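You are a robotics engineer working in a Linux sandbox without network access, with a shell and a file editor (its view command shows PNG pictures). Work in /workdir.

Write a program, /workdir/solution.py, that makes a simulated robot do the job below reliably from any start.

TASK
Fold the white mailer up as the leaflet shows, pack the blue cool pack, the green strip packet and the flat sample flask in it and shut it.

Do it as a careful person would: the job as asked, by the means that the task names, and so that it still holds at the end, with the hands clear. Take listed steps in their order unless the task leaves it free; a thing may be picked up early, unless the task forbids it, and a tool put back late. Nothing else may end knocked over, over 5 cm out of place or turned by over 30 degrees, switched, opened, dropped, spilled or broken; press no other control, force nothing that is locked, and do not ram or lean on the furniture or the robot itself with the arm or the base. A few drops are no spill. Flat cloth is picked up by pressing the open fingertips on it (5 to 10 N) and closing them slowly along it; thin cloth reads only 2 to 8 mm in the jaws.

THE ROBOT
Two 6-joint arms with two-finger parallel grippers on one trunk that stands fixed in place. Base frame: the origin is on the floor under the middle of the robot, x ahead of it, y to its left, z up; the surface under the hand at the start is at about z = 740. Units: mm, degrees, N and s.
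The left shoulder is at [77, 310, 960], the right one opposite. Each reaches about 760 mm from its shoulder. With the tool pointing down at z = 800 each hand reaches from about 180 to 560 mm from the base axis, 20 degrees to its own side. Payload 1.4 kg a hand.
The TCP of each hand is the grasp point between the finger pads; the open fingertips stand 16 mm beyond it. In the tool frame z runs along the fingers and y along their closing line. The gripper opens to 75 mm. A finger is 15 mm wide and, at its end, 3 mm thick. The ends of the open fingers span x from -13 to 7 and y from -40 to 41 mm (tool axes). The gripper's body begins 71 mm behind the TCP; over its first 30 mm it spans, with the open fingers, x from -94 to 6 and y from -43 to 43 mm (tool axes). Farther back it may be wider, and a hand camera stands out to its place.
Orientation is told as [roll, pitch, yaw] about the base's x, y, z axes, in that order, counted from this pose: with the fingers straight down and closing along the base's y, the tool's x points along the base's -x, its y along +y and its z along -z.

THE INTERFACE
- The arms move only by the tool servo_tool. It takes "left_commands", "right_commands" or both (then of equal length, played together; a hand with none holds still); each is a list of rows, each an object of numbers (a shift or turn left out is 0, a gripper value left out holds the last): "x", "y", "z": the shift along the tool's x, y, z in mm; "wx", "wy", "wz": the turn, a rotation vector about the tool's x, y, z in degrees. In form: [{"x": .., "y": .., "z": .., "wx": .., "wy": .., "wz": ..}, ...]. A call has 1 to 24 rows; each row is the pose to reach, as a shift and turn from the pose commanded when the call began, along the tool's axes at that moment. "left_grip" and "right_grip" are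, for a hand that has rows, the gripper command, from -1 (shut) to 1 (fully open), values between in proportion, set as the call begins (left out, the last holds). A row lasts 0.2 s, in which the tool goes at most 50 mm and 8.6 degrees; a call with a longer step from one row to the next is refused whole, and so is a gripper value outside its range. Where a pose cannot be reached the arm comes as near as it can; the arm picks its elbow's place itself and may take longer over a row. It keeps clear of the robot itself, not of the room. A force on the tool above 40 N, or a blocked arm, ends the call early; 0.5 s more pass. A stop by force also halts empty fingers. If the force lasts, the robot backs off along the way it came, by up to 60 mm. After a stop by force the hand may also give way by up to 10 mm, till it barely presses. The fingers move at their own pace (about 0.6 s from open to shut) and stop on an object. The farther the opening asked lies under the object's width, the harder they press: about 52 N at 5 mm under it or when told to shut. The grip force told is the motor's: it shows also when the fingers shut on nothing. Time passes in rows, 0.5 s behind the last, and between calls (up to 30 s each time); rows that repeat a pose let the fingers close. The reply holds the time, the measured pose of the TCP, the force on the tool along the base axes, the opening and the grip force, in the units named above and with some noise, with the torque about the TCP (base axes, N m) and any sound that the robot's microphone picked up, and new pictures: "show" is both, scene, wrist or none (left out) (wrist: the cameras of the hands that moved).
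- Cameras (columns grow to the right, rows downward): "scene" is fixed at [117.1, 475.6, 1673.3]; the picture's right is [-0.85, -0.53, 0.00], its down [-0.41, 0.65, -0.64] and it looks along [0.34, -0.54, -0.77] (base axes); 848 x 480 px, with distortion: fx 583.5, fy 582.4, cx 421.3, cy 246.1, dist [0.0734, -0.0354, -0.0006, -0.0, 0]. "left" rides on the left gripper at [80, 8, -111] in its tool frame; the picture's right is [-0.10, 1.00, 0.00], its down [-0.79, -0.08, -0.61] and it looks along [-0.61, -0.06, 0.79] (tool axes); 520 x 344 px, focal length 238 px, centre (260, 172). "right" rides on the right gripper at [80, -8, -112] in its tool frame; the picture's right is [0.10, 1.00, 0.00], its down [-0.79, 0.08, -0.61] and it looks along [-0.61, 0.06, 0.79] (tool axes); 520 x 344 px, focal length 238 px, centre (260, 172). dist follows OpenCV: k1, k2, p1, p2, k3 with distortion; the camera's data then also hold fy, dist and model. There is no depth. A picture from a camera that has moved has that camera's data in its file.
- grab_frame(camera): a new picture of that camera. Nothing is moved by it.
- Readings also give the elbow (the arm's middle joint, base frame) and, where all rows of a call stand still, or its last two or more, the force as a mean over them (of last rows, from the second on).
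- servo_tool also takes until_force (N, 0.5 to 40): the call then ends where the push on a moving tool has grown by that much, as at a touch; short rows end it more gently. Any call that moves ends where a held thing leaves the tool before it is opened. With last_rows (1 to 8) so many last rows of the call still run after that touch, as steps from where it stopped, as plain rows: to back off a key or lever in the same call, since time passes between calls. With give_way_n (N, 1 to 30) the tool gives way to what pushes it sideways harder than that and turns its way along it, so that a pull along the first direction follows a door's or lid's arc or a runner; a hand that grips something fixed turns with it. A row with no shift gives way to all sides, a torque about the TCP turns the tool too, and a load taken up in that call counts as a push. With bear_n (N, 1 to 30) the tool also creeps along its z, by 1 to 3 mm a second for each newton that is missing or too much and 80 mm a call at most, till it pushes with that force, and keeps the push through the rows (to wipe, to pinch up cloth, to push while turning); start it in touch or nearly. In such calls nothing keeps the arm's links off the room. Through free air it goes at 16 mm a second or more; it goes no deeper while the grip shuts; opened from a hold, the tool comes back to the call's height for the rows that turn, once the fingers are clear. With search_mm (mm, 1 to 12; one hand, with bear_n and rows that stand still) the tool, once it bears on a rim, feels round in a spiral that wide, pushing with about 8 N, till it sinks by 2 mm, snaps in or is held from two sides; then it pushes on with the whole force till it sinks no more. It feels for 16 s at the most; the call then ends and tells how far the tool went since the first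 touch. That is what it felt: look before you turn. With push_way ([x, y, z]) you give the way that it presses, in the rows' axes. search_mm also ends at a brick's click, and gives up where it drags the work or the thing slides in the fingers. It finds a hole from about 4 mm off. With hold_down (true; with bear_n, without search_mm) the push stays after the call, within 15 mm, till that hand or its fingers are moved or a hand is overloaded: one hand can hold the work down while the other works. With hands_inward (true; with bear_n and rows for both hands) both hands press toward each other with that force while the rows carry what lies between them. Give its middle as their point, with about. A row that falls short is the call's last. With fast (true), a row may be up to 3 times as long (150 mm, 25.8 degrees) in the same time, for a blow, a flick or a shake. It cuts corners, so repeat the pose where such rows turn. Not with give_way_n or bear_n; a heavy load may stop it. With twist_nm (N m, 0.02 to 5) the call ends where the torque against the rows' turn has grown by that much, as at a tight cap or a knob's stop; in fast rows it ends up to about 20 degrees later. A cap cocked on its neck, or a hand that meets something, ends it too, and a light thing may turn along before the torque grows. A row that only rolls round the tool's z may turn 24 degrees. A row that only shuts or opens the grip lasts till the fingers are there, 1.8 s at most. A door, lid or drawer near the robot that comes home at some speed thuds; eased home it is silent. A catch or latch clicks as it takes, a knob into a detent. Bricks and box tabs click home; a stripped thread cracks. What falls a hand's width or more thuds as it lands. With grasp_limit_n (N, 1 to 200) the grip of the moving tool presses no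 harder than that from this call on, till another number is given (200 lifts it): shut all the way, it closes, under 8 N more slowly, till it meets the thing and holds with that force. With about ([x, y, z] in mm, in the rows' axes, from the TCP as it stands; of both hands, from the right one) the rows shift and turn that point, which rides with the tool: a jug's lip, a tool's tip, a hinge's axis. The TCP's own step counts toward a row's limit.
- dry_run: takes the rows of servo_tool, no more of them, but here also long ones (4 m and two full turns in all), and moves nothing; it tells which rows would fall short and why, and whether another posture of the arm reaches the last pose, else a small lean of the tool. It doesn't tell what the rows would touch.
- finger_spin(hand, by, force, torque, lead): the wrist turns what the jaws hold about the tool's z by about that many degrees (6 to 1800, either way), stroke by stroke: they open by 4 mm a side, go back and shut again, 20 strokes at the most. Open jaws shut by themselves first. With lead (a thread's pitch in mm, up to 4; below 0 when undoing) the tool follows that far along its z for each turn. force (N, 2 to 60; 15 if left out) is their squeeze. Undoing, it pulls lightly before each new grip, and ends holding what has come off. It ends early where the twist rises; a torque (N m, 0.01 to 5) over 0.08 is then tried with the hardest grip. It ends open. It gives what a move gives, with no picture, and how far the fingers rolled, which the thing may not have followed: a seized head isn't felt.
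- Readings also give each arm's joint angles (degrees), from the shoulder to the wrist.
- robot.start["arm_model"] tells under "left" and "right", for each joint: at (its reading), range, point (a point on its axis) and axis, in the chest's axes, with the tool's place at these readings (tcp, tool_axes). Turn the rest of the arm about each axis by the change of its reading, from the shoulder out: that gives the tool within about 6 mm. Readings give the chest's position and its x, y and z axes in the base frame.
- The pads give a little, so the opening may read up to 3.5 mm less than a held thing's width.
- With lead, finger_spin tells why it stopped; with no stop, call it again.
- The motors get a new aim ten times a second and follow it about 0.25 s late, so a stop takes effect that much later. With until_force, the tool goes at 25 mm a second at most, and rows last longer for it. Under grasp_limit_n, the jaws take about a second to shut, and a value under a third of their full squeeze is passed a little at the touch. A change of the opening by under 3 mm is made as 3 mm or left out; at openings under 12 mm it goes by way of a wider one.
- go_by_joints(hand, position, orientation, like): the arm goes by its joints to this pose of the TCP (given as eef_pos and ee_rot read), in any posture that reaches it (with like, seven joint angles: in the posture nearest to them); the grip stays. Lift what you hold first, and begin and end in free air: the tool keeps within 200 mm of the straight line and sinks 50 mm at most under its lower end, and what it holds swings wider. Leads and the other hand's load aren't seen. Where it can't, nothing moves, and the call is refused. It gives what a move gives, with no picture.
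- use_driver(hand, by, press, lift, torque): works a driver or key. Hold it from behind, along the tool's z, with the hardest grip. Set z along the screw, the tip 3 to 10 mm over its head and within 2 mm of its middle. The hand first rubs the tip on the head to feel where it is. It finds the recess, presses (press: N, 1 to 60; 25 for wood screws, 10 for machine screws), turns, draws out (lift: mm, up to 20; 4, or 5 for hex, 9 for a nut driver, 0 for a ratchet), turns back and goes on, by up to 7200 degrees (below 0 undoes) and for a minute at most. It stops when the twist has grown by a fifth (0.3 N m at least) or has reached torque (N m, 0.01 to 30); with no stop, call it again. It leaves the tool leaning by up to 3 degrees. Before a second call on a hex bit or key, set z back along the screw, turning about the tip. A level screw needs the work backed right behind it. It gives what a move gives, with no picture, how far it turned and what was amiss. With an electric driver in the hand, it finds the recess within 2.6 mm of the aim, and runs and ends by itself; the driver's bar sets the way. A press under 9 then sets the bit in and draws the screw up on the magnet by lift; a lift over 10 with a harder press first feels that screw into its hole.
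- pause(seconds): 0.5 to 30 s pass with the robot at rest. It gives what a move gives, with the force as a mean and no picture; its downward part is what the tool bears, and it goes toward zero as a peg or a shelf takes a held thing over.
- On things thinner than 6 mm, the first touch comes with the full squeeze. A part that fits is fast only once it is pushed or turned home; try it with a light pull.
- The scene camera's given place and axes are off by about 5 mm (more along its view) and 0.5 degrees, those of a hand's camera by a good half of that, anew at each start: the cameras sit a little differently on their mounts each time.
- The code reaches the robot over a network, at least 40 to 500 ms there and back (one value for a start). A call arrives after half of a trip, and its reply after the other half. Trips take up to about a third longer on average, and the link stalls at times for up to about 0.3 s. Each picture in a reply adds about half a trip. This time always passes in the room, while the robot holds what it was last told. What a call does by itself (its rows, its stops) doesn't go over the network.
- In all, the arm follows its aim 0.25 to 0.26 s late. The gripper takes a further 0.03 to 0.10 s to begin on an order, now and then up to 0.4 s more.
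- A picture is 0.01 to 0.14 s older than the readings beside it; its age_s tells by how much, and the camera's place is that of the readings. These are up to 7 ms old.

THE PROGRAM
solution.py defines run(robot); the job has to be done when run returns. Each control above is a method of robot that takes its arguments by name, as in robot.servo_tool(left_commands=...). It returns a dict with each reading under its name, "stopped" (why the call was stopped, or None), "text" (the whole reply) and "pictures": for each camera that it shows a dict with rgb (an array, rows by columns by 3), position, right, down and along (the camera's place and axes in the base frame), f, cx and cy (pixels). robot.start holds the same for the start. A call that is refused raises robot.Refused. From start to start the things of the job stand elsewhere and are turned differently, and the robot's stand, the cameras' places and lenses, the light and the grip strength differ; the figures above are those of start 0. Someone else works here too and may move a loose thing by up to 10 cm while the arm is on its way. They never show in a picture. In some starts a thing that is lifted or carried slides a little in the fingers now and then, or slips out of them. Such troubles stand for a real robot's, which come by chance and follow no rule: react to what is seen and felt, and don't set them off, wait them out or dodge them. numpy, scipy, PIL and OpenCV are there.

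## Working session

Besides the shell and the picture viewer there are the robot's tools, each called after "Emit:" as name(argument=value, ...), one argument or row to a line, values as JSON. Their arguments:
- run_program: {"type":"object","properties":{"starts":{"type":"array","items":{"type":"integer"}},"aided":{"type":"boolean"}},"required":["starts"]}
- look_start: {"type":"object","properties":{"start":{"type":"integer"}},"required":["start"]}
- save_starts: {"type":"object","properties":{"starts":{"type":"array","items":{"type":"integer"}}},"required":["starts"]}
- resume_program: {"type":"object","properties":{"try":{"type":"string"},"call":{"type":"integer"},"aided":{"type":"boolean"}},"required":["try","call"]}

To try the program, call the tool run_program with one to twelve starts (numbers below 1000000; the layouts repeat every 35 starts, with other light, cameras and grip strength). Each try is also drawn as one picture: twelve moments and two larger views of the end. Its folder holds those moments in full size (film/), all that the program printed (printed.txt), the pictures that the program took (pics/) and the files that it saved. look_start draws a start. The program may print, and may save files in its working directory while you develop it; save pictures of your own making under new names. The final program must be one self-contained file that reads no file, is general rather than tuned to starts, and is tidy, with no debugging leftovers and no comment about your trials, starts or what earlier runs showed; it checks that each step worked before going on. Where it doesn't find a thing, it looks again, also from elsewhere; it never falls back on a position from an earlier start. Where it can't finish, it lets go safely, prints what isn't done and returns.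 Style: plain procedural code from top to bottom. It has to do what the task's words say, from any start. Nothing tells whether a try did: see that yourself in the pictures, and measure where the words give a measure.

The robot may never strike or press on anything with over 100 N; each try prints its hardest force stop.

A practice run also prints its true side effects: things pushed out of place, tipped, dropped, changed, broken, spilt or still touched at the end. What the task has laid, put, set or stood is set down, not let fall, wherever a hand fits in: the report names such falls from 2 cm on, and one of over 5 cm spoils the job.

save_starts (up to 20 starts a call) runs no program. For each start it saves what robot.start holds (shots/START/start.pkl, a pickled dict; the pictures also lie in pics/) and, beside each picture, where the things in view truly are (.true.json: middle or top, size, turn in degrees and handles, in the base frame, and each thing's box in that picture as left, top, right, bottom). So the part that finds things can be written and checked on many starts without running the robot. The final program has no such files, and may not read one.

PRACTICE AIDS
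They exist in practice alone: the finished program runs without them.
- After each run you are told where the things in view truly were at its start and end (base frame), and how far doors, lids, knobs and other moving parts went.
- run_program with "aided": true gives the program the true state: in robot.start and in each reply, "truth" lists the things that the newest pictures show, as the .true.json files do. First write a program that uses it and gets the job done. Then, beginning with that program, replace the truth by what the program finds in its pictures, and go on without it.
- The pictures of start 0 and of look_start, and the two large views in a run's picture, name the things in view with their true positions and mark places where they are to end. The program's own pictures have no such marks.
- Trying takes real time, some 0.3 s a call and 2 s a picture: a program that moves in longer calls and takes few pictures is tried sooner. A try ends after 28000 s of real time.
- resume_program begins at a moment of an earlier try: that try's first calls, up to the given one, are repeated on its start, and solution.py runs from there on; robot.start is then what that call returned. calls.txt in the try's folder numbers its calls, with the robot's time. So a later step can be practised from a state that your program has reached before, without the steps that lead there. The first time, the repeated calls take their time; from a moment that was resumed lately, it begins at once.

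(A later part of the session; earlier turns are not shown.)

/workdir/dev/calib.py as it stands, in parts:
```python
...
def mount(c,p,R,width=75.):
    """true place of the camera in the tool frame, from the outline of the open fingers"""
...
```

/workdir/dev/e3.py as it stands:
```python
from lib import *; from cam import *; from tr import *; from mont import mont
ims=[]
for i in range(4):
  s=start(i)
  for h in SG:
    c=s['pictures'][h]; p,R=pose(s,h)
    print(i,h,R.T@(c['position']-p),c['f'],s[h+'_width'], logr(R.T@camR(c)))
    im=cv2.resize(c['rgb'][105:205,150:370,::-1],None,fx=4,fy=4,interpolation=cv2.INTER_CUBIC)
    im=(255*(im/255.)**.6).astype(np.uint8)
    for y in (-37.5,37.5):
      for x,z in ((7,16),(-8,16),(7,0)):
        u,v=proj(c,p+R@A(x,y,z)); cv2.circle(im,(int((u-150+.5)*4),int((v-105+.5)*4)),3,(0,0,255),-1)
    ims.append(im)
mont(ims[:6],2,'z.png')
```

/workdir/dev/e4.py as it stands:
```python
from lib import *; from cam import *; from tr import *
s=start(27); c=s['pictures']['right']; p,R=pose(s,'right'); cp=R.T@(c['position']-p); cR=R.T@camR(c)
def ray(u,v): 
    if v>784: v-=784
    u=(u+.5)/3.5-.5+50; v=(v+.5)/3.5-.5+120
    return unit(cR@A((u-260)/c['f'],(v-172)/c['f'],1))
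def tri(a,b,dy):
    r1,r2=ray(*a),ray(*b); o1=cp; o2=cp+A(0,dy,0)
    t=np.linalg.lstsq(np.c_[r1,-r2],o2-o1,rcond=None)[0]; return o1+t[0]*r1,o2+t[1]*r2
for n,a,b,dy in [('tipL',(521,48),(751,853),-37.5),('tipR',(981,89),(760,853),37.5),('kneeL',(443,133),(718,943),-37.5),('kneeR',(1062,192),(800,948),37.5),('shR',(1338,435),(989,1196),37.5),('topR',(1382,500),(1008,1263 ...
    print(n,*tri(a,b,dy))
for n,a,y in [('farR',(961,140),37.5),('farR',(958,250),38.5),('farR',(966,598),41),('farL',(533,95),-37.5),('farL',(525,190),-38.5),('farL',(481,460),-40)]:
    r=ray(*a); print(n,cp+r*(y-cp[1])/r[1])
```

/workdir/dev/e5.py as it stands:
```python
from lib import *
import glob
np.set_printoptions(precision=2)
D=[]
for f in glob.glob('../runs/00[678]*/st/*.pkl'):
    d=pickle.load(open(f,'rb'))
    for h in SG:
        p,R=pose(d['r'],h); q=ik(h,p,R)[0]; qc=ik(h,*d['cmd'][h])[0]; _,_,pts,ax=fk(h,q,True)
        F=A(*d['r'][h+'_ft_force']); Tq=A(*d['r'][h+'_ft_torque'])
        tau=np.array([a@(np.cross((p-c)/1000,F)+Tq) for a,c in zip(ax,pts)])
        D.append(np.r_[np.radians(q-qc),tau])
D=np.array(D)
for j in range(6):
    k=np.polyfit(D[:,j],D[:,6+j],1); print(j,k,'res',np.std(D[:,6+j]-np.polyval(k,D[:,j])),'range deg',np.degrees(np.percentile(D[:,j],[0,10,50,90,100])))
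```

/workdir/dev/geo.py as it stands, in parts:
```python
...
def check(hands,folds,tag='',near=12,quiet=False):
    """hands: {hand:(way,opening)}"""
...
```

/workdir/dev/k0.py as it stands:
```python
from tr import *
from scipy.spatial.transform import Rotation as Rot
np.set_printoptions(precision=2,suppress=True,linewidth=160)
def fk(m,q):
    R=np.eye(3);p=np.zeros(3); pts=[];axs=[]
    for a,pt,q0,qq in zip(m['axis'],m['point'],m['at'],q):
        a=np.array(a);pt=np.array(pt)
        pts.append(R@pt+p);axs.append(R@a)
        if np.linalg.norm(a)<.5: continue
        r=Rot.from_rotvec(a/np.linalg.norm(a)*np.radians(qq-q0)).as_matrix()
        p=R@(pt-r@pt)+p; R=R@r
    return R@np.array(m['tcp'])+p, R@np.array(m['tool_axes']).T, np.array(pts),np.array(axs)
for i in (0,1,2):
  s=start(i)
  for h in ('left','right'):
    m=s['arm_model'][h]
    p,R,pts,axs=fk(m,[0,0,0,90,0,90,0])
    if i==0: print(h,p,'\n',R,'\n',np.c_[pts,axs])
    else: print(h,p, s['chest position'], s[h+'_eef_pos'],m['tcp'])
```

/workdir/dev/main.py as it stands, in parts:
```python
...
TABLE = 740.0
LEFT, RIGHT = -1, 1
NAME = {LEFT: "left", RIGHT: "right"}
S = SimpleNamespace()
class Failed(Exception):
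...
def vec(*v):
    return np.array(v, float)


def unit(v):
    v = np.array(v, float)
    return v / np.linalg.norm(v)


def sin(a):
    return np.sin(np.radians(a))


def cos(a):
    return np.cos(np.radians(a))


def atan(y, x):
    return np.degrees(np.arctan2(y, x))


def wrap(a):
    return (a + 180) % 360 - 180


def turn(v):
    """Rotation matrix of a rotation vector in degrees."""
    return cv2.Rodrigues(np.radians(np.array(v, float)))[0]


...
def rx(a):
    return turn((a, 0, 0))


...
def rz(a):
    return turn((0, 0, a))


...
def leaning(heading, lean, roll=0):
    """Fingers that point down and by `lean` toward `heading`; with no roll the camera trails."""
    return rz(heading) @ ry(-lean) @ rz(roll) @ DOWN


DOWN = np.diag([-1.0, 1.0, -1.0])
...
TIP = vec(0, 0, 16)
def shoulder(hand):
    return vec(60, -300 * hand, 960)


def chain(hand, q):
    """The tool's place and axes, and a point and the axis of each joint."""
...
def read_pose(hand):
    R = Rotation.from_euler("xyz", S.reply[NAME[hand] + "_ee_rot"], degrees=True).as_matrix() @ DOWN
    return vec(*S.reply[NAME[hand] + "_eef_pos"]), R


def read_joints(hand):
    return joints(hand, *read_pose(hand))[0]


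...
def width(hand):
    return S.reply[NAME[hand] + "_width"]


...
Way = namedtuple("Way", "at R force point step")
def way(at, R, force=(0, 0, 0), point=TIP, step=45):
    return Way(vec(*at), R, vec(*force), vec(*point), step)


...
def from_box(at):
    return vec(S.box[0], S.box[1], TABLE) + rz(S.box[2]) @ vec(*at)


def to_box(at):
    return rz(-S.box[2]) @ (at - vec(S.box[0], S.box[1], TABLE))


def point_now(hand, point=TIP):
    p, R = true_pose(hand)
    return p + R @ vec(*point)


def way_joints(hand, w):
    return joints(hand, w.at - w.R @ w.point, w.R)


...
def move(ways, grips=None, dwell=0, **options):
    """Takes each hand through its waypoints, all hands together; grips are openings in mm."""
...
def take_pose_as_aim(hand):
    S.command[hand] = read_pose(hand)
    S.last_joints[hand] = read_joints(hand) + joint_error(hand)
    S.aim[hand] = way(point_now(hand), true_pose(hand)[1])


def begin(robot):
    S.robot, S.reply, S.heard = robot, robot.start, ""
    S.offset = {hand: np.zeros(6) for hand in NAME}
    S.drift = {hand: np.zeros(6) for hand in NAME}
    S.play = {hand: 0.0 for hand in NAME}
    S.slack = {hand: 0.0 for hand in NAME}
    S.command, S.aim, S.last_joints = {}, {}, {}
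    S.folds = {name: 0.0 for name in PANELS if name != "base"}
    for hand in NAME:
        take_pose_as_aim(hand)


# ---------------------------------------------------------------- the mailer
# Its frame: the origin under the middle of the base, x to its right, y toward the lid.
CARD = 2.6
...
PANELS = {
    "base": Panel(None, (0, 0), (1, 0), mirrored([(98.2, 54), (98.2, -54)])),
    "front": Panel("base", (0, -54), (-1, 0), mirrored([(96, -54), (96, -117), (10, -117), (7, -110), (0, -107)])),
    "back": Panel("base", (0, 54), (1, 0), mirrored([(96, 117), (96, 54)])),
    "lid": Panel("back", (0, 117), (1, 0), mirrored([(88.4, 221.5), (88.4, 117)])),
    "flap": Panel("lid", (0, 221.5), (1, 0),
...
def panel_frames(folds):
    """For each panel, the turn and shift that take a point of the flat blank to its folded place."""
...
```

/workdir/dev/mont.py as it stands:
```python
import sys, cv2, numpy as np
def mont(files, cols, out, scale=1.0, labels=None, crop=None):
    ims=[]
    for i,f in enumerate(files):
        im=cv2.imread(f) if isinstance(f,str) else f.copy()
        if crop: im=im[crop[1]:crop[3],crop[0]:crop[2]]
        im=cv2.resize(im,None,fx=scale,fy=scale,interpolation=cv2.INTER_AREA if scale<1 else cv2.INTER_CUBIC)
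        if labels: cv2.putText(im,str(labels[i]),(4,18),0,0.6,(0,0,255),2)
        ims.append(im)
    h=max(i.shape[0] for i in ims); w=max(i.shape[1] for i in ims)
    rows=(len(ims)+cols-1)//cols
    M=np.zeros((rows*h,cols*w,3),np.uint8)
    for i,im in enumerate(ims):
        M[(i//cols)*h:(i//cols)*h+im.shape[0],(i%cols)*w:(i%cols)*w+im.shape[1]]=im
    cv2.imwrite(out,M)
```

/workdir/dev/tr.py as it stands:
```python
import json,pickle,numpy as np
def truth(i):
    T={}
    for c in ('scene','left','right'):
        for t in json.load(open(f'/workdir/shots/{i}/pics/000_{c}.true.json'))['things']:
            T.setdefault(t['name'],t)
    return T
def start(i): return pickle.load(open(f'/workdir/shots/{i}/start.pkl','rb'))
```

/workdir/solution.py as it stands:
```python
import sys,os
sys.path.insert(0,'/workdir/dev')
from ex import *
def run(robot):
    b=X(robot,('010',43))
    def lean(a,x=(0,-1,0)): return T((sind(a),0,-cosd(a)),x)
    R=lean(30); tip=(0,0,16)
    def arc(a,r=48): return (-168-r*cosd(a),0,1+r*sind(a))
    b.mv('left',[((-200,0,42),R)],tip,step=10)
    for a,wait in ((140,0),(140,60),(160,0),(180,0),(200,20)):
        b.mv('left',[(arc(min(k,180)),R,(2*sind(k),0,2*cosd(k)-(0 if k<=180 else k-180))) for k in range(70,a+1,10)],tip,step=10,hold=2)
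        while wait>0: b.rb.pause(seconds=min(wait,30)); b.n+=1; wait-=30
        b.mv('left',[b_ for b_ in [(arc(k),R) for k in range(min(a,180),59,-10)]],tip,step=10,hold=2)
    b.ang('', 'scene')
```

View /workdir/start0/pics/000_scene.png

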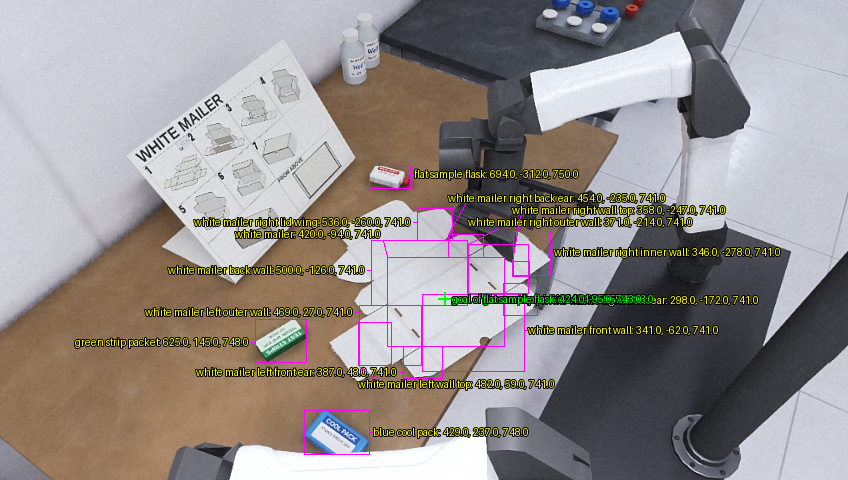

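```bash
cd /workdir/dev; python -c "
from tr import *
import collections
print(collections.Counter((c,tuple(sorted(start(i)['pictures'][c].keys()))) for i in range(35) for c in ('left','right')))
print([round(start(i)['pictures']['left']['f']) for i in range(35)])
print({k:v for k,v in start(3)['pictures']['left'].items() if k!='rgb'})
for n in ('blue cool pack','green strip packet','flat sample flask'):
    print(n,collections.Counter(tuple(truth(i)[n]['size']) for i in range(35) if n in truth(i)))
print(set(k for i in range(35) for k in truth(i) if 'white mailer' not in k))
print(truth(27)['flat sample flask'])
for i in range(35):
    T=truth(i); m=T['white mailer']
    print(i,[round(v) for v in m['centre'][:2]],round(m['yaw']),*[([round(v) for v in T[n]['centre'][:2]]+[round(T[n]['yaw'])] if n in T else None) for n in ('blue cool pack','green strip packet','flat sample flask')],[round(v) for v in start(i)['left_eef_pos']],[round(v) for v in start(i)['right_eef_pos']])
"; ls ../runs/010_start27/pics ../runs/011_start27/film | head -40
```

```text
Counter({('left', ('age_s', 'along', 'cx', 'cy', 'down', 'f', 'position', 'rgb', 'right')): 35, ('right', ('age_s', 'along', 'cx', 'cy', 'down', 'f', 'position', 'rgb', 'right')): 35})
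[238, 238, 238, 238, 238, 238, 238, 238, 238, 238, 238, 238, 238, 238, 238, 238, 238, 238, 238, 238, 238, 238, 238, 238, 238, 238, 238, 238, 238, 238, 238, 238, 238, 238, 238]
{'position': array([ 203.5,  185.7, 1115.4]), 'right': array([0.1029, 0.9946, 0.0036]), 'down': array([ 0.7839, -0.0833,  0.6153]), 'along': array([ 0.6123, -0.0604, -0.7883]), 'f': 238.1, 'cx': 260.0, 'cy': 172.0, 'age_s': 0.048}
blue cool pack Counter({(95.0, 52.0, 17.0): 35})
green strip packet Counter({(80.0, 40.0, 17.0): 35})
flat sample flask Counter({(90.0, 42.0, 20.0): 35})
{'flat sample flask', 'blue cool pack', 'green strip packet'}
{'name': 'flat sample flask', 'centre': [461.0, -242.0, 750.0], 'size': [90.0, 42.0, 20.0], 'yaw': 96.0, 'tilt': 0, 'foot_top_z': [740.0, 760.0], 'box': [479, 147, 501, 173]}
0 [420, -94] -112 [429, 237, 178] [625, 145, 70] [694, -312, -169] [275, 449, 980] [308, -126, 952]
1 [395, 110] -55 [709, 254, -98] [406, 349, -130] [489, -204, 113] [348, 302, 980] [270, -32, 952]
2 [455, 37] 80 [306, 298, -115] [602, 346, -111] [416, -283, -128] [343, 197, 953] [267, -60, 952]
3 [294, 7] -129 [237, 263, 132] [366, 312, 23] [329, -313, -64] [282, 180, 1004] [265, -66, 994]
4 [394, 80] -132 [296, 416, -9] [520, 350, -56] [484, -298, 97] [337, 291, 1000] [269, -49, 953]
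5 [320, -156] -80 [537, 252, 121] [326, 151, -141] [329, -542, -136] [268, 46, 952] [323, -286, 1028]
6 [469, -62] -73 [675, 328, 172] [532, 204, -81] [645, -347, -29] [264, 464, 1010] [291, -160, 998]
7 [515, -50] 97 [448, 238, 82] [761, 259, -21] [605, -370, -60] [328, 521, 954] [302, -142, 992]
8 [343, 58] -116 [480, 454, -20] [303, 295, -115] [331, -315, -95] [361, 320, 952] [272, -8, 979]
9 [402, 105] -114 [536, 377, -99] [647, 204, -1] [475, -175, -46] [314, 241, 974] [271, -40, 952]
10 [430, -51] -118 [491, 363, 0] [652, 174, -30] [389, -328, -170] [309, 124, 952] [310, -121, 1002]
11 [504, -131] -35 [454, 190, 109] [575, 226, 23] [396, -358, -68] [280, 440, 950] [285, -168, 1006]
12 [353, -3] -74 [326, 355, -172] [515, 226, -27] [291, -236, -113] [325, 222, 951] [267, -60, 952]
13 [416, 67] -119 [559, 408, 104] [389, 290, -141] [624, -252, -162] [327, 266, 1023] [266, -58, 952]
14 [438, 51] -99 [451, 452, 69] [591, 350, 177] [603, -181, -144] [280, 183, 1023] [271, -33, 974]
15 [356, 65] -171 [279, 321, -135] [458, 334, 86] [443, -327, -47] [310, 244, 953] [272, -23, 953]
16 [430, 62] -73 [516, 318, 86] [663, 276, -154] [430, -237, 130] [316, 237, 951] [269, -48, 952]
17 [425, 38] -82 [463, 330, -112] [657, 262, -84] [520, -272, -148] [237, 491, 975] [316, -110, 974]
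18 [434, 48] -110 [429, 306, -122] [690, 268, -68] [636, -213, -96] [334, 208, 951] [268, -48, 952]
19 [521, 0] 52 [504, 442, -2] [706, 363, -98] [468, -361, -88] [289, 169, 991] [264, -80, 1017]
20 [500, -54] 174 [402, 226, 175] [549, 171, -155] [662, -361, -101] [268, 453, 1009] [340, -197, 953]
21 [365, -31] -84 [347, 325, 82] [449, 249, -41] [422, -344, -16] [281, 180, 1000] [310, -119, 952]
22 [511, 34] 151 [467, 399, 70] [549, 344, -100] [399, -317, -169] [233, 499, 993] [265, -64, 983]
23 [534, 11] 61 [399, 300, 146] [539, 259, -172] [454, -451, -26] [289, 168, 1026] [304, -138, 1018]
24 [311, 34] -89 [307, 365, 22] [428, 276, 46] [335, -309, 4] [331, 212, 951] [266, -55, 952]
25 [423, -61] 6 [232, 287, -71] [375, 379, -163] [476, -264, 25] [282, 180, 1001] [265, -77, 1008]
26 [311, -5] 144 [285, 477, 79] [481, 416, -172] [396, -304, -10] [318, 272, 952] [271, -28, 953]
27 [361, 37] -91 [421, 439, 39] [592, 240, -155] [461, -242, 96] [360, 267, 952] [321, -92, 952]
28 [405, 18] -80 [535, 317, 147] [355, 341, 129] [568, -223, -14] [375, 266, 952] [326, -78, 952]
29 [412, 99] -87 [550, 395, -17] [656, 317, -178] [646, -191, 110] [308, 246, 976] [273, -28, 952]
30 [442, -31] -125 [461, 384, 123] [673, 236, -112] [520, -358, -56] [292, 166, 979] [356, -168, 952]
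31 [361, -77] -91 [489, 157, 132] [405, 282, 7] [468, -433, 13] [306, 134, 952] [337, -203, 953]
32 [366, -64] -49 [511, 259, 53] [377, 331, 178] [344, -275, -24] [306, 131, 953] [313, -111, 978]
33 [326, 113] -108 [261, 358, 136] [494, 306, 57] [412, -165, 56] [290, 269, 1018] [271, 15, 952]
34 [377, -13] -107 [367, 416, 72] [558, 314, 95] [503, -287, 120] [334, 212, 952] [324, -83, 953]
../runs/010_start27/pics:
053_scene.json
053_scene.png
059_scene.json
059_scene.png

../runs/011_start27/film:
00_36s.png
01_43s.png
02_57s.png
03_64s.png
04_78s.png
05_83s.png
06_114s.png
07_121s.png
08_185s.png
09_198s.png
10_232s.png
11_232s.png
```

```bash
cd /workdir/dev; rm -f m0.png m1.png m2.png e1.p* e2.py e3.py e4.py e5.py k0.py; python -c "
from mont import *
import glob
fs=sorted(glob.glob('../runs/004_start27/pics/*left.png'))
print(len(fs))
mont([fs[1],fs[5],fs[9],'../shots/5/pics/000_left.png','../shots/12/pics/000_right.png','../shots/19/pics/000_right.png'],3,'z.png',1.0)
"
```

```text
17
```

View /workdir/dev/z.png

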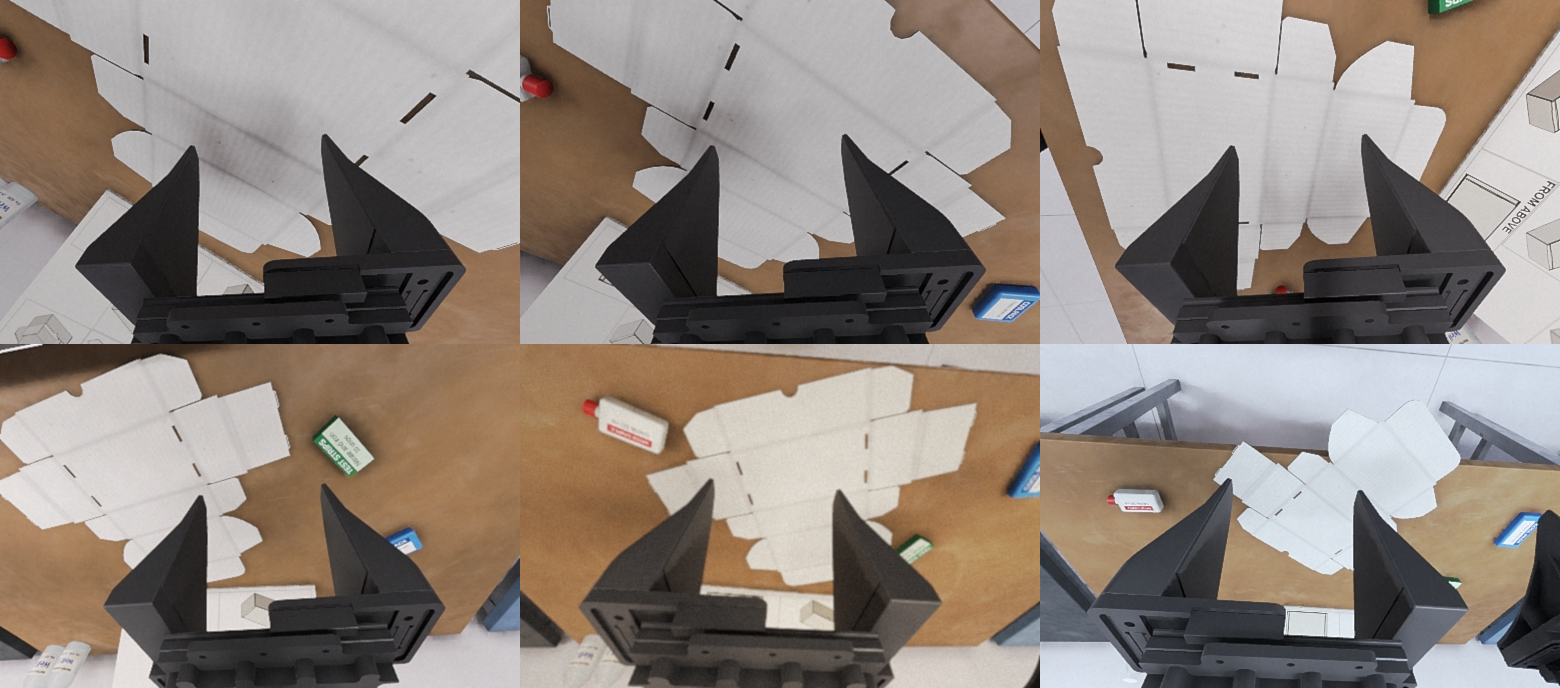

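```bash
cd /workdir/dev; cat >> main.py <<'EOF'


def lineage(name):
    return [name] + lineage(PANELS[name].parent) if name else []


def rim_samples(outline, step=6):
    """Points along an outline and its direction there."""
    samples = []
    for a, b in zip(outline, np.roll(outline, -1, 0)):
        n = int(np.linalg.norm(b - a) / step + .3)
        samples += [(*(a + (b - a) * (k + .5) / n), *unit(b - a)) for k in range(n)]
    return np.array(samples)


RIMS = {name: rim_samples(panel.outline) for name, panel in PANELS.items()}

# ---------------------------------------------------------------- pictures

# `contrast` is each pixel's distance from the table's colour, `table` marks the pixels that have that colour.
Shot = namedtuple("Shot", "hand joints slack opening f centre rgb contrast table")
FINGER_EDGE = np.array([(6, .1, 16), (6, 1.8, 16), (6.8, 5.6, -11.6), (6.8, 22.8, -51.5)])


def shot_of(hand, picture):
    rgb = cv2.GaussianBlur(picture["rgb"].astype(np.float32), (0, 0), .7)
    r, g, b = rgb.transpose(2, 0, 1)
    brown = (r > 1.45 * b) & (r > 1.12 * g) & (r < 1.75 * g) & (g > 1.1 * b) & (r > 45)
    if brown.sum() > 3000:
        S.tone[hand] = unit(np.median(rgb[brown], 0))
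    contrast = np.linalg.norm(np.cross(rgb, S.tone[hand]), axis=2).astype(np.float32)
    table = (contrast < .13 * np.linalg.norm(rgb, axis=2)) & (r > 35)
    return Shot(hand, read_joints(hand), S.slack[hand], width(hand), picture["f"], vec(picture["cx"], picture["cy"]),
                rgb, contrast, table)


def snap(hand):
    return shot_of(hand, S.robot.grab_frame(camera=NAME[hand])["pictures"][NAME[hand]])


def told_mount(hand, picture):
    p, R = read_pose(hand)
    u, _, v = np.linalg.svd(np.c_[picture["right"], picture["down"], picture["along"]])
    return R.T @ (picture["position"] - p), R.T @ u @ v


def shot_chain(shot):
    play = vec(S.play[shot.hand] * shot.slack, 0, 0, 0, 0, 0)
    return chain(shot.hand, shot.joints + S.offset[shot.hand] + play)


def camera_of(shot):
    p, R = shot_chain(shot)[:2]
    place, axes = S.mount[shot.hand]
    return p + R @ place, R @ axes


def project(shot, camera, points):
    seen = (points - camera[0]) @ camera[1]
    return shot.centre + shot.f * seen[..., :2] / np.maximum(seen[..., 2:], 5)


def sample(image, uv):
    return cv2.remap(image, uv[..., 0].astype(np.float32), uv[..., 1].astype(np.float32), cv2.INTER_LINEAR)


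def robust_step(J, misses, scale, information, so_far):
    """A Gauss-Newton step that discounts outliers, and the information that the measurements add."""
    step = np.zeros(J.shape[1])
    for _ in range(6):
        weights = 1 / (1 + ((misses - J @ step) / scale) ** 2) ** 2
        gained = J.T @ (J * weights[:, None])
        step = np.linalg.solve(gained + information, J.T @ (weights * misses) - information @ so_far)
    return step, gained


def find_mount(shot):
    """Corrects the camera's place on the hand from the outline of the open fingers against the white card."""
    grey = shot.rgb.mean(2)
    place, axes = S.mount[shot.hand]
    edge = FINGER_EDGE + (0, shot.opening / 2, 0)
    stretches = [(a * (1, s, 1), b * (1, s, 1), s, n)
                 for s in (1, -1) for a, b, n in zip(edge, edge[1:], (6, 12, 16))]
    points = np.array([a + (b - a) * (k + 2) / (n + 3) for a, b, s, n in stretches for k in range(n)])
    along = np.array([unit(b - a) * s for a, b, s, n in stretches for k in range(n)])
    tips = np.array([(6, s * (shot.opening / 2 + .9), 16) for s in (1, -1)])
    found = []
    for u, v in project(shot, (place, axes), tips).astype(int):
        patch = grey[v - 14:v + 22, u - 14:u + 15]
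        labels = cv2.connectedComponents((patch < np.percentile(patch, (10, 90)).mean()).astype(np.uint8))[1]
        if np.percentile(patch[0], 20) < 2 * np.percentile(patch, 5) or not labels[-1].any():
            return None
        rows, columns = np.nonzero(labels == np.bincount(labels[-1][labels[-1] > 0]).argmax())
        found.append((u - 14 + columns[rows <= rows.min() + 1].mean(), v - 14.5 + rows.min()))

    def slopes(at, shift):
        return np.stack([project(shot, (place + shift + e * .01, axes), at) - project(shot, (place + shift, axes), at)
                         for e in np.eye(3)], -1) / .01

    shift = np.zeros(3)
    for _ in range(3):
        misses = (found - project(shot, (place + shift, axes), tips)).ravel()
        shift += robust_step(slopes(tips, shift).reshape(4, 3), misses, 100, np.eye(3) * .02, shift)[0]
    coarse = shift.copy()
    for reach in (5, 3, 2):
        uv = project(shot, (place + shift, axes), points)
        normal = normals(project(shot, (place + shift, axes), points + along * .1) - uv)
        offsets = np.arange(-reach - .5, reach + .51, .25)
        values = sample(grey, uv[:, None] + normal[:, None] * offsets[:, None])
        rise = np.maximum(values[:, 4:] - values[:, :-4], 0)
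        peak = np.maximum(rise - .6 * rise.max(1, keepdims=True), 0) + 1e-9
        clear = rise.max(1) > 8
        J = np.einsum("nij,ni->nj", slopes(points, shift), normal)
        shift += robust_step(J[clear], (peak @ offsets[2:-2] / peak.sum(1))[clear], 1, np.eye(3) * .05, shift - coarse)[0]
    return shift + (1, 0, -2.5) if np.linalg.norm(shift) < 12 else None


def normals(directions):
    return np.c_[directions[:, 1], -directions[:, 0]] / (np.linalg.norm(directions, axis=1)[:, None] + 1e-9)


def find_edges(shot, uv, normal, reach):
    """How far along each outward normal a thing gives way to the table, and whether it does."""
    offsets = np.arange(-reach - 3, reach + 3.01, .5)
    lines = uv[:, None] + normal[:, None] * offsets[:, None]
    contrast, table = sample(shot.contrast, lines), sample(shot.table.astype(np.float32), lines)
    drop = (contrast[:, 5:-7] - contrast[:, 7:-5]) * (contrast[:, 1:-11] > 30) * (table[:, 12:] > .5)
    n, k = np.arange(len(uv)), np.argmax(drop * np.exp(-.5 * (offsets[6:-6] / reach) ** 2), 1)
    k = np.clip(k, 1, drop.shape[1] - 2)
    before, at, after = drop[n, k - 1], drop[n, k], drop[n, k + 1]
    fine = np.clip((before - after) / (2 * (before - 2 * at + after) - 1e-6), -1, 1)
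    return offsets[6:-6][k] + fine / 2, at > 7


def placed_panels(box, folds, eye):
    """Each panel's axes, and the place of its origin on the face that is turned to the eye."""
    M, placed = rz(box[2]), {}
    for name, (R, p) in panel_frames(folds).items():
        R, p = M @ R, M @ p + (box[0], box[1], TABLE)
        placed[name] = R, p + R[:, 2] * CARD * (R[:, 2] @ (eye - p) > 0)
    return placed


def silhouette(polygons, shape):
    mask = np.zeros(shape, np.uint8)
    for polygon in polygons:
        cv2.fillPoly(mask, [np.round(np.clip(polygon, -4000, 4000) * 8).astype(np.int32)], 1, shift=3)
    return mask


def outlines(placed):
    return [PANELS[name].outline @ R[:, :2].T + p for name, (R, p) in placed.items()]


def mailer_rim(shot, camera, folds):
    """The points of the mailer's silhouette in a picture: place, pixel, outward normal and panel."""
    placed = placed_panels(S.box, folds, camera[0])
    names = [name for name in placed for _ in RIMS[name]]
    points = np.concatenate([RIMS[name][:, :2] @ R[:, :2].T + p for name, (R, p) in placed.items()])
    along = np.concatenate([RIMS[name][:, 2:] @ R[:, :2].T for name, (R, p) in placed.items()])
    uv = project(shot, camera, points)
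    normal = normals(project(shot, camera, points + along) - uv)
    covered = silhouette([project(shot, camera, o) for o in outlines(placed)], shot.table.shape).astype(np.float32)
    ahead, behind = (sample(covered, uv[:, None] + normal[:, None] * vec(2, 3.5, 5)[:, None] * s) for s in (1, -1))
    normal[ahead[:, 0] > behind[:, 0]] *= -1
    keep = (np.minimum(ahead.max(1), behind.max(1)) < .3) & (np.abs(ahead[:, 0] - behind[:, 0]) > .6)
    keep &= (np.abs(uv - shot.centre) < shot.centre - 3).all(1) & ((points - camera[0]) @ camera[1][:, 2] > 40)
    return points[keep], uv[keep], normal[keep], [name for name, kept in zip(names, keep) if kept]


def state_of(hand):
    """Where a hand's six joint offsets and its play lie in the estimated state, after the mailer's x, y and yaw."""
    return np.arange(7) + (3 if hand == LEFT else 10)


def fit_mailer(shot, loose=None, reaches=(10, 7, 5, 3, 2), guess=None):
    """Fits the mailer's outline to a picture: a Kalman update of its pose, of the arm's errors and of
    the loose folds (name: doubt in degrees). A guess is the pose at which the mailer seems to lie.
    Returns how many points of the outline were found."""
    hand, loose = shot.hand, loose or {}
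    information = np.diag(1 / vec(*np.ones(17), 1.2, 1.2, 1.2, .4, .4, .4, *loose.values()) ** 2)
    information[:17, :17] = np.linalg.inv(S.doubt)
    so_far, found, targets = np.zeros(len(information)), 0, None
    if guess is not None:
        flat = np.c_[np.concatenate([rim[::4, :2] for rim in RIMS.values()]), np.zeros(sum(len(rim[::4]) for rim in RIMS.values()))]
        targets = project(shot, camera_of(shot), flat @ rz(guess[2]).T + (guess[0], guess[1], TABLE))
        near = (np.abs(targets - shot.centre) < shot.centre).all(1)
        flat, targets = flat[near], targets[near]
    for reach in (0, 0, 0) * (guess is not None) + tuple(reaches):
        p, R, pivots, axes = shot_chain(shot)
        tip, (eye, lens) = p + R @ TIP, camera_of(shot)
        camera = tip + turn(so_far[20:23]) @ (eye - tip) + so_far[17:20], turn(so_far[20:23]) @ lens
        if reach:
            points, uv, normal, names = mailer_rim(shot, camera, S.folds)
            if len(points) < 10:
                return 0
            misses, clear = find_edges(shot, uv, normal, reach)
        else:
            points = np.tile(flat @ rz(S.box[2]).T + from_box((0, 0, 0)), (2, 1))
            normal, names = np.repeat(np.eye(2), len(flat), 0), ["base"] * len(points)
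            misses = ((np.tile(targets, (2, 1)) - project(shot, camera, points)) * normal).sum(1)
            clear = np.ones(len(points), bool)
        here = project(shot, camera, points)
        slope = np.stack([((project(shot, camera, points + e * .1) - here) * normal).sum(1) / .1 for e in np.eye(3)], 1)

        def swing(axis, pivot):
            return np.radians(np.cross(points - pivot, slope) @ axis)

        J = np.zeros((len(points), len(so_far)))
        J[:, :3] = np.c_[slope[:, :2], swing(vec(0, 0, 1), from_box((0, 0, 0)))]
        J[:, state_of(hand)] = -np.c_[np.transpose([swing(*joint) for joint in zip(axes, pivots)]),
                                      swing(axes[0], pivots[0]) * shot.slack]
        J[:, 17:23] = -np.c_[slope, np.transpose([swing(e, tip) for e in np.eye(3)])]
        placed = placed_panels(S.box, S.folds, eye)
        for k, name in enumerate(loose):
            R, p = placed[name]
            rides = [name in lineage(n) for n in names]
            J[:, 23 + k] = swing(R[:, :2] @ PANELS[name].axis, p + R[:, :2] @ PANELS[name].hinge) * rides
        step, gained = robust_step(J[clear], misses[clear], max(reach / 3, .8) if reach else 1000, information, so_far)
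        found = int((clear & (np.abs(misses - J @ step) < 1.2)).sum())
        so_far += step
        S.box = S.box + step[:3]
        for h in NAME:
            S.offset[h], S.play[h] = S.offset[h] + step[state_of(h)[:6]], S.play[h] + step[state_of(h)[6]]
        for k, name in enumerate(loose):
            S.folds[name] += step[23 + k]
    S.doubt = np.linalg.inv(information + gained)[:17, :17]
    S.wobble = so_far[17:23]
    return found


def doubt_mailer(shift, yaw):
    """Notes that the mailer may have moved."""
    S.doubt[:3, :3] += np.diag(vec(shift, shift, yaw) ** 2)


def from_above(shot, image, middle, half, cell, height=0.0):
    """A picture redrawn as a square map of the table: rows along x, columns along y."""
    steps = np.arange(-half, half + 1) * cell
    grid = np.stack(np.broadcast_arrays(middle[0] + steps[:, None], middle[1] + steps, TABLE + height), -1)
    return sample(image.astype(np.float32), project(shot, camera_of(shot), grid))


def search_mailer(shot, middle, reach, yaws, cell=4.0):
    """The pose near `middle` at which the mailer's silhouette best matches the gap in the table's colour."""
    eye, half, spare = camera_of(shot)[0], int(320 / cell), int(reach / cell)
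    table = from_above(shot, shot.table, middle, half + spare, cell)
    best = -1, None
    for yaw in yaws:
        shadows = [(eye + (o - eye) * (eye[2] - TABLE) / np.maximum(eye[2] - o[:, 2:], 20))[:, :2]
                   for o in outlines(placed_panels((middle[0], middle[1], yaw), S.folds, eye))]
        shape = silhouette([(o - middle[:2])[:, ::-1] / cell + half for o in shadows], (2 * half + 1,) * 2)
        blurred = cv2.GaussianBlur(shape.astype(np.float32), (0, 0), 12 / cell)
        pattern = np.where(shape, -.1 - 2 * (1 - blurred), 2 * blurred).astype(np.float32)
        _, score, _, (column, row) = cv2.minMaxLoc(cv2.matchTemplate(table, pattern, cv2.TM_CCORR))
        if score > best[0]:
            best = score, vec(middle[0] + (row - spare) * cell, middle[1] + (column - spare) * cell, yaw)
    return best[0] * cell ** 2 / 10, best[1]
EOF
python - <<'EOF'
import re
s=open('/workdir/dev/main.py').read()
s=s.replace('''    for hand in NAME:
        take_pose_as_aim(hand)


# ---------------------------------------------------------------- the mailer''','''    S.tone = {hand: unit((15, 11, 7)) for hand in NAME}
    S.mount = {hand: told_mount(hand, robot.start["pictures"][NAME[hand]]) for hand in NAME}
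    S.box = vec(420, 0, 0)
    S.doubt = np.diag(vec(300, 300, 180, *[1, 1, 1.5, 2.5, 2.5, 2.5, .3] * 2) ** 2)
    for hand in NAME:
        take_pose_as_aim(hand)


# ---------------------------------------------------------------- the mailer''')
s=s.replace("S.play = {hand: 0.0 for hand in NAME}","S.play = {hand: .3 for hand in NAME}")
open('/workdir/dev/main.py','w').write(s)
EOF
cat > t1.py <<'EOF'
from main import *; from tr import *; import time
np.set_printoptions(precision=1,suppress=True,linewidth=170)
for i in range(35):
    begin(SimpleNamespace(start=start(i))); m=truth(i)['white mailer']; T=vec(*m['centre'][:2],m['yaw']); out=f'{i}'
    t=time.time()
    shots={h:shot_of(h,start(i)['pictures'][NAME[h]]) for h in NAME}
    res={h:search_mailer(shots[h],vec(420,0),200,np.arange(-180,180,6)) for h in NAME}
    for h in NAME: e=res[h][1]-T; e[2]=wrap(e[2]); out+=f' | {res[h][0]:.0f} {e}'
    h=max(NAME,key=lambda h:res[h][0]); S.box=res[h][1]; n=fit_mailer(shots[h]); 
    g=search_mailer(shots[-h],S.box,70,S.box[2]+np.arange(-9,10,3)); n2=fit_mailer(shots[-h],guess=g[1])
    e=S.box-T; e[2]=wrap(e[2]); print(out,n,n2,e,np.sqrt(np.diag(S.doubt)[:3]),'%.1f'%(time.time()-t))
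EOF
python t1.py
```

```text
0 | 433 [ 0. 22. -2.] | 545 [ 4. 14. -2.] 141 121 [-9.3 -2.  -1.2] [4.2 4.2 0.7] 0.8
1 | 679 [  5. -22.   1.] | 547 [ 9.  6. -5.] 190 178 [ 0.   2.9 -0.9] [3.4 3.8 1. ] 0.8
2 | 440 [ 21. -21.  -2.] | 556 [ 5. 15. -2.] 175 176 [-10.3  -2.5   0.1] [3.4 4.1 1.1] 0.8
3 | 545 [ 2.  1. -3.] | 572 [6. 5. 3.] 172 157 [-0.  -1.5 -1.7] [3.6 3.7 1.1] 0.7
4 | 490 [ 2. -4. -6.] | 720 [ 2. 16.  0.] 213 162 [-6.9 -4.5 -1.1] [3.4 3.8 0.9] 0.8
5 | 1002 [12.  0.  2.] | 597 [36. -8.  2.] 206 183 [-6.   0.2 -1.7] [3.4 3.8 0.9] 0.7
6 | 340 [  15.   22. -179.] | 503 [19. 14.  1.] 183 122 [-8.7 -3.5 -0.8] [3.8 4.2 0.6] 0.8
7 | 347 [-11.  26.  -1.] | 625 [17. -2. -1.] 148 82 [-4.1  0.9  0. ] [4.  4.8 0.7] 0.8
8 | 373 [5. 2. 2.] | 747 [-3. 22. -4.] 184 110 [-3.6 -6.4 -1.1] [4.  3.9 1. ] 0.8
9 | 452 [ 30. -13.   0.] | 847 [-10.  11.   6.] 211 192 [-9.2  4.7  3.1] [3.3 3.7 1. ] 0.8
10 | 518 [ 6. 19.  4.] | 549 [-14.  -9.  -2.] 206 207 [10.7 -4.4  0.8] [3.5 4.2 1.1] 0.8
11 | 280 [-12.  27.  -1.] | 270 [-20. -25.  -1.] 110 165 [12.4  8.8  2.7] [4.4 4.4 0.6] 0.8
12 | 659 [-5. -5. -4.] | 824 [ -1. -17.   2.] 211 142 [3.7 2.5 1.6] [3.8 3.8 1. ] 0.8
13 | 387 [-12.  13.  -7.] | 564 [ 0. 29.  5.] 191 209 [-2.2 -6.9 -2.8] [3.4 3.8 0.9] 0.8
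14 | 366 [-22.   5.  -3.] | 689 [-6. -7.  3.] 207 218 [12.1 -7.6 -2.8] [3.5 4.5 1.2] 0.8
15 | 443 [ 4. -9.  3.] | 677 [-12.   7.  -3.] 180 120 [-0.7 -2.3  0.9] [3.8 3.6 1.2] 0.8
16 | 901 [  6. -14.   1.] | 679 [-2. 34. -5.] 214 190 [-6.8 -4.4 -0.7] [3.4 4.  1. ] 0.8
17 | 308 [ 3. -2. -2.] | 846 [ 7. -2. -2.] 209 105 [-3.8  4.5  1.1] [3.5 4.  0.6] 0.8
18 | 737 [ 6. -8.  2.] | 440 [-10.  -4.  -4.] 178 201 [ 7.8 -4.5 -0.2] [3.4 4.2 1.1] 0.8
19 | 492 [ 11. -12.   2.] | 655 [ -9. -12.   2.] 149 168 [0.2 5.4 1.6] [3.5 5.7 1.1] 0.7
20 | 492 [36.  2.  0.] | 869 [-4.  6.  0.] 185 134 [-0.9 -2.6 -0.5] [3.5 4.2 0.6] 0.8
21 | 704 [-9. -5.  0.] | 506 [-21. -17.   0.] 171 186 [9.4 5.9 1.6] [3.4 3.8 1. ] 0.8
22 | 417 [  13.   18. -175.] | 653 [ 5. 30.  5.] 194 117 [-7.  -1.9  0.1] [3.8 4.3 0.6] 0.7
23 | 551 [ 14. -27.  -1.] | 872 [ 2. -7. -1.] 180 186 [-6.9 -0.3  0.6] [3.3 5.1 1. ] 0.7
24 | 400 [-15.  10.  -1.] | 735 [ 9. -6.  5.] 218 133 [ 4.8 -3.9 -0.7] [3.5 3.9 1.1] 0.7
25 | 789 [ 13. -15.   0.] | 537 [-11. -11.   0.] 213 201 [3.8 0.4 0.8] [4.1 4.2 1.1] 0.7
26 | 341 [-7.  9.  6.] | 571 [5. 1. 0.] 128 106 [ 0.7 -4.3  1.5] [4.4 4.  1.1] 0.7
27 | 429 [15. -9.  1.] | 879 [-9. -5.  1.] 190 110 [-3.1  0.3  2.2] [3.4 4.1 0.9] 0.8
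28 | 397 [-21.   6.  -4.] | 667 [11. 30. -4.] 208 132 [-8.5 -4.5 -3.1] [3.5 4.1 0.9] 0.7
29 | 651 [  4. -15.  -3.] | 343 [16. 17. -3.] 175 164 [-13.   -4.6  -2.9] [3.4 3.9 1.1] 0.7
30 | 649 [14. -5.  5.] | 539 [-14.  -9.  -1.] 169 189 [ 2. -3.  1.] [3.2 4.1 0.9] 0.7
31 | 680 [-13. -15.  -5.] | 783 [7. 5. 1.] 182 155 [-3.9 -1.8 -1.8] [3.2 3.9 0.9] 0.8
32 | 694 [ 10. -16.   1.] | 455 [-30.  -4.   1.] 193 171 [5.8 4.3 4.3] [3.6 3.8 1.1] 0.8
33 | 710 [ 2. -1.  6.] | 754 [-2. -5.  0.] 196 200 [16.8 -1.   0.2] [3.6 3.5 1.1] 0.8
34 | 450 [ 15. -11.   5.] | 608 [15.  9. -1.] 193 134 [-1.1 -1.7 -1.6] [3.5 3.9 1. ] 0.8
```

```bash
cd /workdir/dev; cat >> main.py <<'EOF'


# ---------------------------------------------------------------- looking about

def home(hand):
    return way((290, -290 * hand, TABLE + 190), DOWN)


def reachable(hand, ways, margin=3):
    return all(way_joints(hand, w)[1] > margin for w in ways)


def view_way(hand, target, R, distance, slant=18):
    """Puts the hand's camera at a distance from a target, which it sees at a slant from the fingers' direction."""
    return way(target - R @ vec(-sin(slant), 0, cos(slant)) * distance, R, point=S.mount[hand][0])


def heading_from_shoulder(hand, at):
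    return atan(at[1] - shoulder(hand)[1], at[0] - shoulder(hand)[0])


def look(hand, loose=None, search=0):
    """Refits the mailer to a new picture, after a search that many mm round its expected place if asked."""
    shot = snap(hand)
    guess = search_mailer(shot, S.box, search, S.box[2] + np.arange(-1, 1.01, 3 / search ** .6) * search / 4)[1] if search else None
    return fit_mailer(shot, loose, guess=guess)


def find_blank():
    shots = [shot_of(hand, S.robot.start["pictures"][NAME[hand]]) for hand in NAME]
    score, pose, shot = max(((*search_mailer(shot, vec(420, 0), 240, np.arange(-180, 180, 6)), shot) for shot in shots),
                            key=lambda found: found[0])
    S.box = pose
    return fit_mailer(shot) > 70


def calibrate(hand):
    """Views the flat blank from several postures, which tells the arm's errors and the camera's place."""
    middle = from_box((0, 10, 0))
    heading = heading_from_shoulder(hand, middle)
    shifts = []
    for lean, roll, distance, slant in ((5, 0, 300, 18), (15, -70, 280, 18), (35, 0, 260, 18), (15, 70, 280, 18),
                                        (5, 0, 205, 38), (10, 30 * hand, 205, 38)):
        views = [view_way(hand, middle, leaning(heading, lean + more, roll), distance, slant) for more in range(0, 40, 5)]
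        views = [w for w in views if reachable(hand, [w]) and (w.at + w.R @ (TIP - w.point))[2] > TABLE + 35]
        if not views:
            continue
        move({hand: [views[0]._replace(step=70)]}, {hand: 75}, dwell=1)
        shot = snap(hand)
        shifts += [shift for shift in [find_mount(shot)] if shift is not None]
        yield shot
    if shifts:
        S.mount[hand] = S.mount[hand][0] + np.median(shifts, 0), S.mount[hand][1]


def survey():
    if not find_blank():
        raise Failed("the mailer was not found")
    for hand in NAME:
        move({-hand: [home(-hand)]})
        for shot in list(calibrate(hand)):
            fit_mailer(shot, guess=search_mailer(shot, S.box, 40, S.box[2] + np.arange(-9, 10, 3))[1])
EOF
cat > harness.py <<'EOF'


# ================================================================ dev harness
import os, pickle, glob, time, re, traceback
np.set_printoptions(precision=1, suppress=True, linewidth=200)
ORDER = ['front wall', 'back wall', 'lid', 'tuck flap'] + [s + ' ' + n for s in ('left', 'right') for n in ('front ear', 'back ear', 'outer wall', 'wall top', 'inner wall', 'lid wing')]
SHORT = ['F', 'B', 'Lid', 'Tk'] + [s + n for s in 'lr' for n in ('fe', 'be', 'O', 'T', 'I', 'W')]
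KEYS = ['front', 'back', 'lid', 'flap'] + [(n, s) for s in (-1, 1) for n in ('front ear', 'back ear', 'outer', 'top', 'inner', 'wing')]
D = SimpleNamespace(n=0, T={}, t=0, f=None, t0=time.time(), verbose=True)
START = int((re.findall(r'start(\d+)', os.getcwd()) or [0])[-1])


def log(*a):
    print(f'[{D.n} {D.t:.0f}s]', *a, file=D.f, flush=True)


def tbox():
    m = D.T['white mailer']
    return vec(*m['centre'][:2], m['yaw'])


def tfolds():
    return {k: D.T['white mailer ' + n]['now'] for k, n in zip(KEYS, ORDER) if 'white mailer ' + n in D.T}


def tline():
    if 'white mailer' not in D.T:
        return ''
    m = D.T['white mailer']
    return f"box {m['centre'][0]:.0f} {m['centre'][1]:.0f} {m['yaw']:.0f}" + (f" tilt{m['tilt']}" if m['tilt'] else '') + ' ' + ' '.join(
        f"{k}={D.T['white mailer ' + n]['now']:.0f}" for k, n in zip(SHORT, ORDER) if 'white mailer ' + n in D.T and abs(D.T['white mailer ' + n]['now']) > 1.5)


def tip_line(h):
    M = rz(-S.box[2])
    return f"{'LR'[h > 0]} aim{to_box(S.aim[h].at + S.aim[h].R @ (TIP - S.aim[h].point)).round().astype(int)} tip{to_box(point_now(h)).round().astype(int)} F{(M @ vec(*S.reply[NAME[h] + '_ft_force'])).round().astype(int)} w{width(h):.0f}"


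class Proxy:
    def __init__(s, robot):
        s.robot, s.start, s.Refused = robot, robot.start, robot.Refused
        s.note(robot.start)

    def note(s, r):
        for t in r.get('truth') or []:
            D.T[t['name']] = t
        D.t = r.get('t', D.t)

    def __getattr__(s, name):
        def call(**kw):
            r = getattr(s.robot, name)(**kw)
            D.n += 1
            s.note(r)
            if name == 'servo_tool':
                S.reply = r
                snd = [l[:90] for l in r['text'].split('\n') if re.search('sound|heard|click|thud|short', l)]
                if D.verbose or r['stopped'] or snd:
                    log(*[tip_line(h) for h in NAME if NAME[h] + '_commands' in kw], '|', tline(), *snd, *(['STOP ' + r['stopped'][:80]] if r['stopped'] else []))
            return r
        return call


def save(tag=''):
    os.makedirs('st', exist_ok=True)
    d = {k: v for k, v in S.__dict__.items() if k != 'robot'}
    d['reply'] = {k: v for k, v in S.reply.items() if k != 'pictures'}
    d['aim'] = {h: tuple(w) for h, w in S.aim.items()}
    pickle.dump((d, D.T), open(f'st/{D.n}.pkl', 'wb'))
    log('SAVE', tag, f'real {time.time() - D.t0:.0f}s', tline())


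def setup(robot, res=None):
    D.f = open('log.txt', 'w')
    if res:
        d, D.T = pickle.load(open(glob.glob(f'/workdir/runs/{res[0]}')[0] + f'/st/{res[1]}.pkl', 'rb'))
        S.__dict__.update(d)
        S.aim = {h: Way(*w) for h, w in S.aim.items()}
        D.n = res[1]
        S.robot = Proxy(robot)
    else:
        begin(Proxy(robot))


def scene(tag=''):
    S.robot.grab_frame(camera='scene')
    log('SCENE', tag, tline())


_fit = fit_mailer


def fit_mailer(shot, loose=None, *a, **kw):
    before = S.box.copy()
    p0 = shot_chain(shot)[0]
    n = _fit(shot, loose, *a, **kw)
    e = S.box - tbox() if 'white mailer' in D.T else S.box
    log('FIT', 'LR'[shot.hand > 0], n, 'dbox', S.box - before, 'err', vec(e[0], e[1], wrap(e[2])), 'dtcp', shot_chain(shot)[0] - p0, 'wob', getattr(S, 'wobble', ''),
        *[f'{k}={S.folds[k]:.0f}/{tfolds().get(k)}' for k in loose or {}])
    return n
EOF
cat > build.py <<'EOF'
import sys
src=open('/workdir/dev/main.py').read()
if len(sys.argv)>1:
    src+=open('/workdir/dev/harness.py').read()+'\n\n'+open(sys.argv[1]).read()
compile(src,'s','exec'); open('/workdir/solution.py','w').write(src)
EOF
cat > d2.py <<'EOF'
from geo import *
S.box=vec(400,0,-90)
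for lean in (0,10,15):
  for a in (-50,-40,0,40,50):
    H={h:(way(vec(400,0,742)+rz(a)@vec(0,-110*h,0),leaning(0,5)@turn((0,0,0)) if not lean else rx(h*lean)@leaning(0,5)),0) for h in NAME}
    check(H,{},f'{lean} {a}')
EOF
python d2.py
```

```text
0 -50 | L m=17 | R m=59 | hands=52
0 -40 | L m=26 | R m=59 | hands=82
0 0 | L m=52 | R m=52 | hands=85
0 40 | L m=59 | R m=26 | hands=82
0 50 | L m=59 | R m=17 | hands=52
10 -50 | L m=26 | R m=56 | hands=111
10 -40 | L m=35 | R m=58 | hands=121
10 0 | L m=60 | R m=60 | hands=159
10 40 | L m=58 | R m=35 | hands=121
10 50 | L m=56 | R m=26 | hands=110
15 -50 | L m=31 | R m=53 | hands=123
15 -40 | L m=39 | R m=54 | hands=135
15 0 | L m=63 | R m=63 | hands=176
15 40 | L m=54 | R m=39 | hands=135
15 50 | L m=53 | R m=31 | hands=123
```

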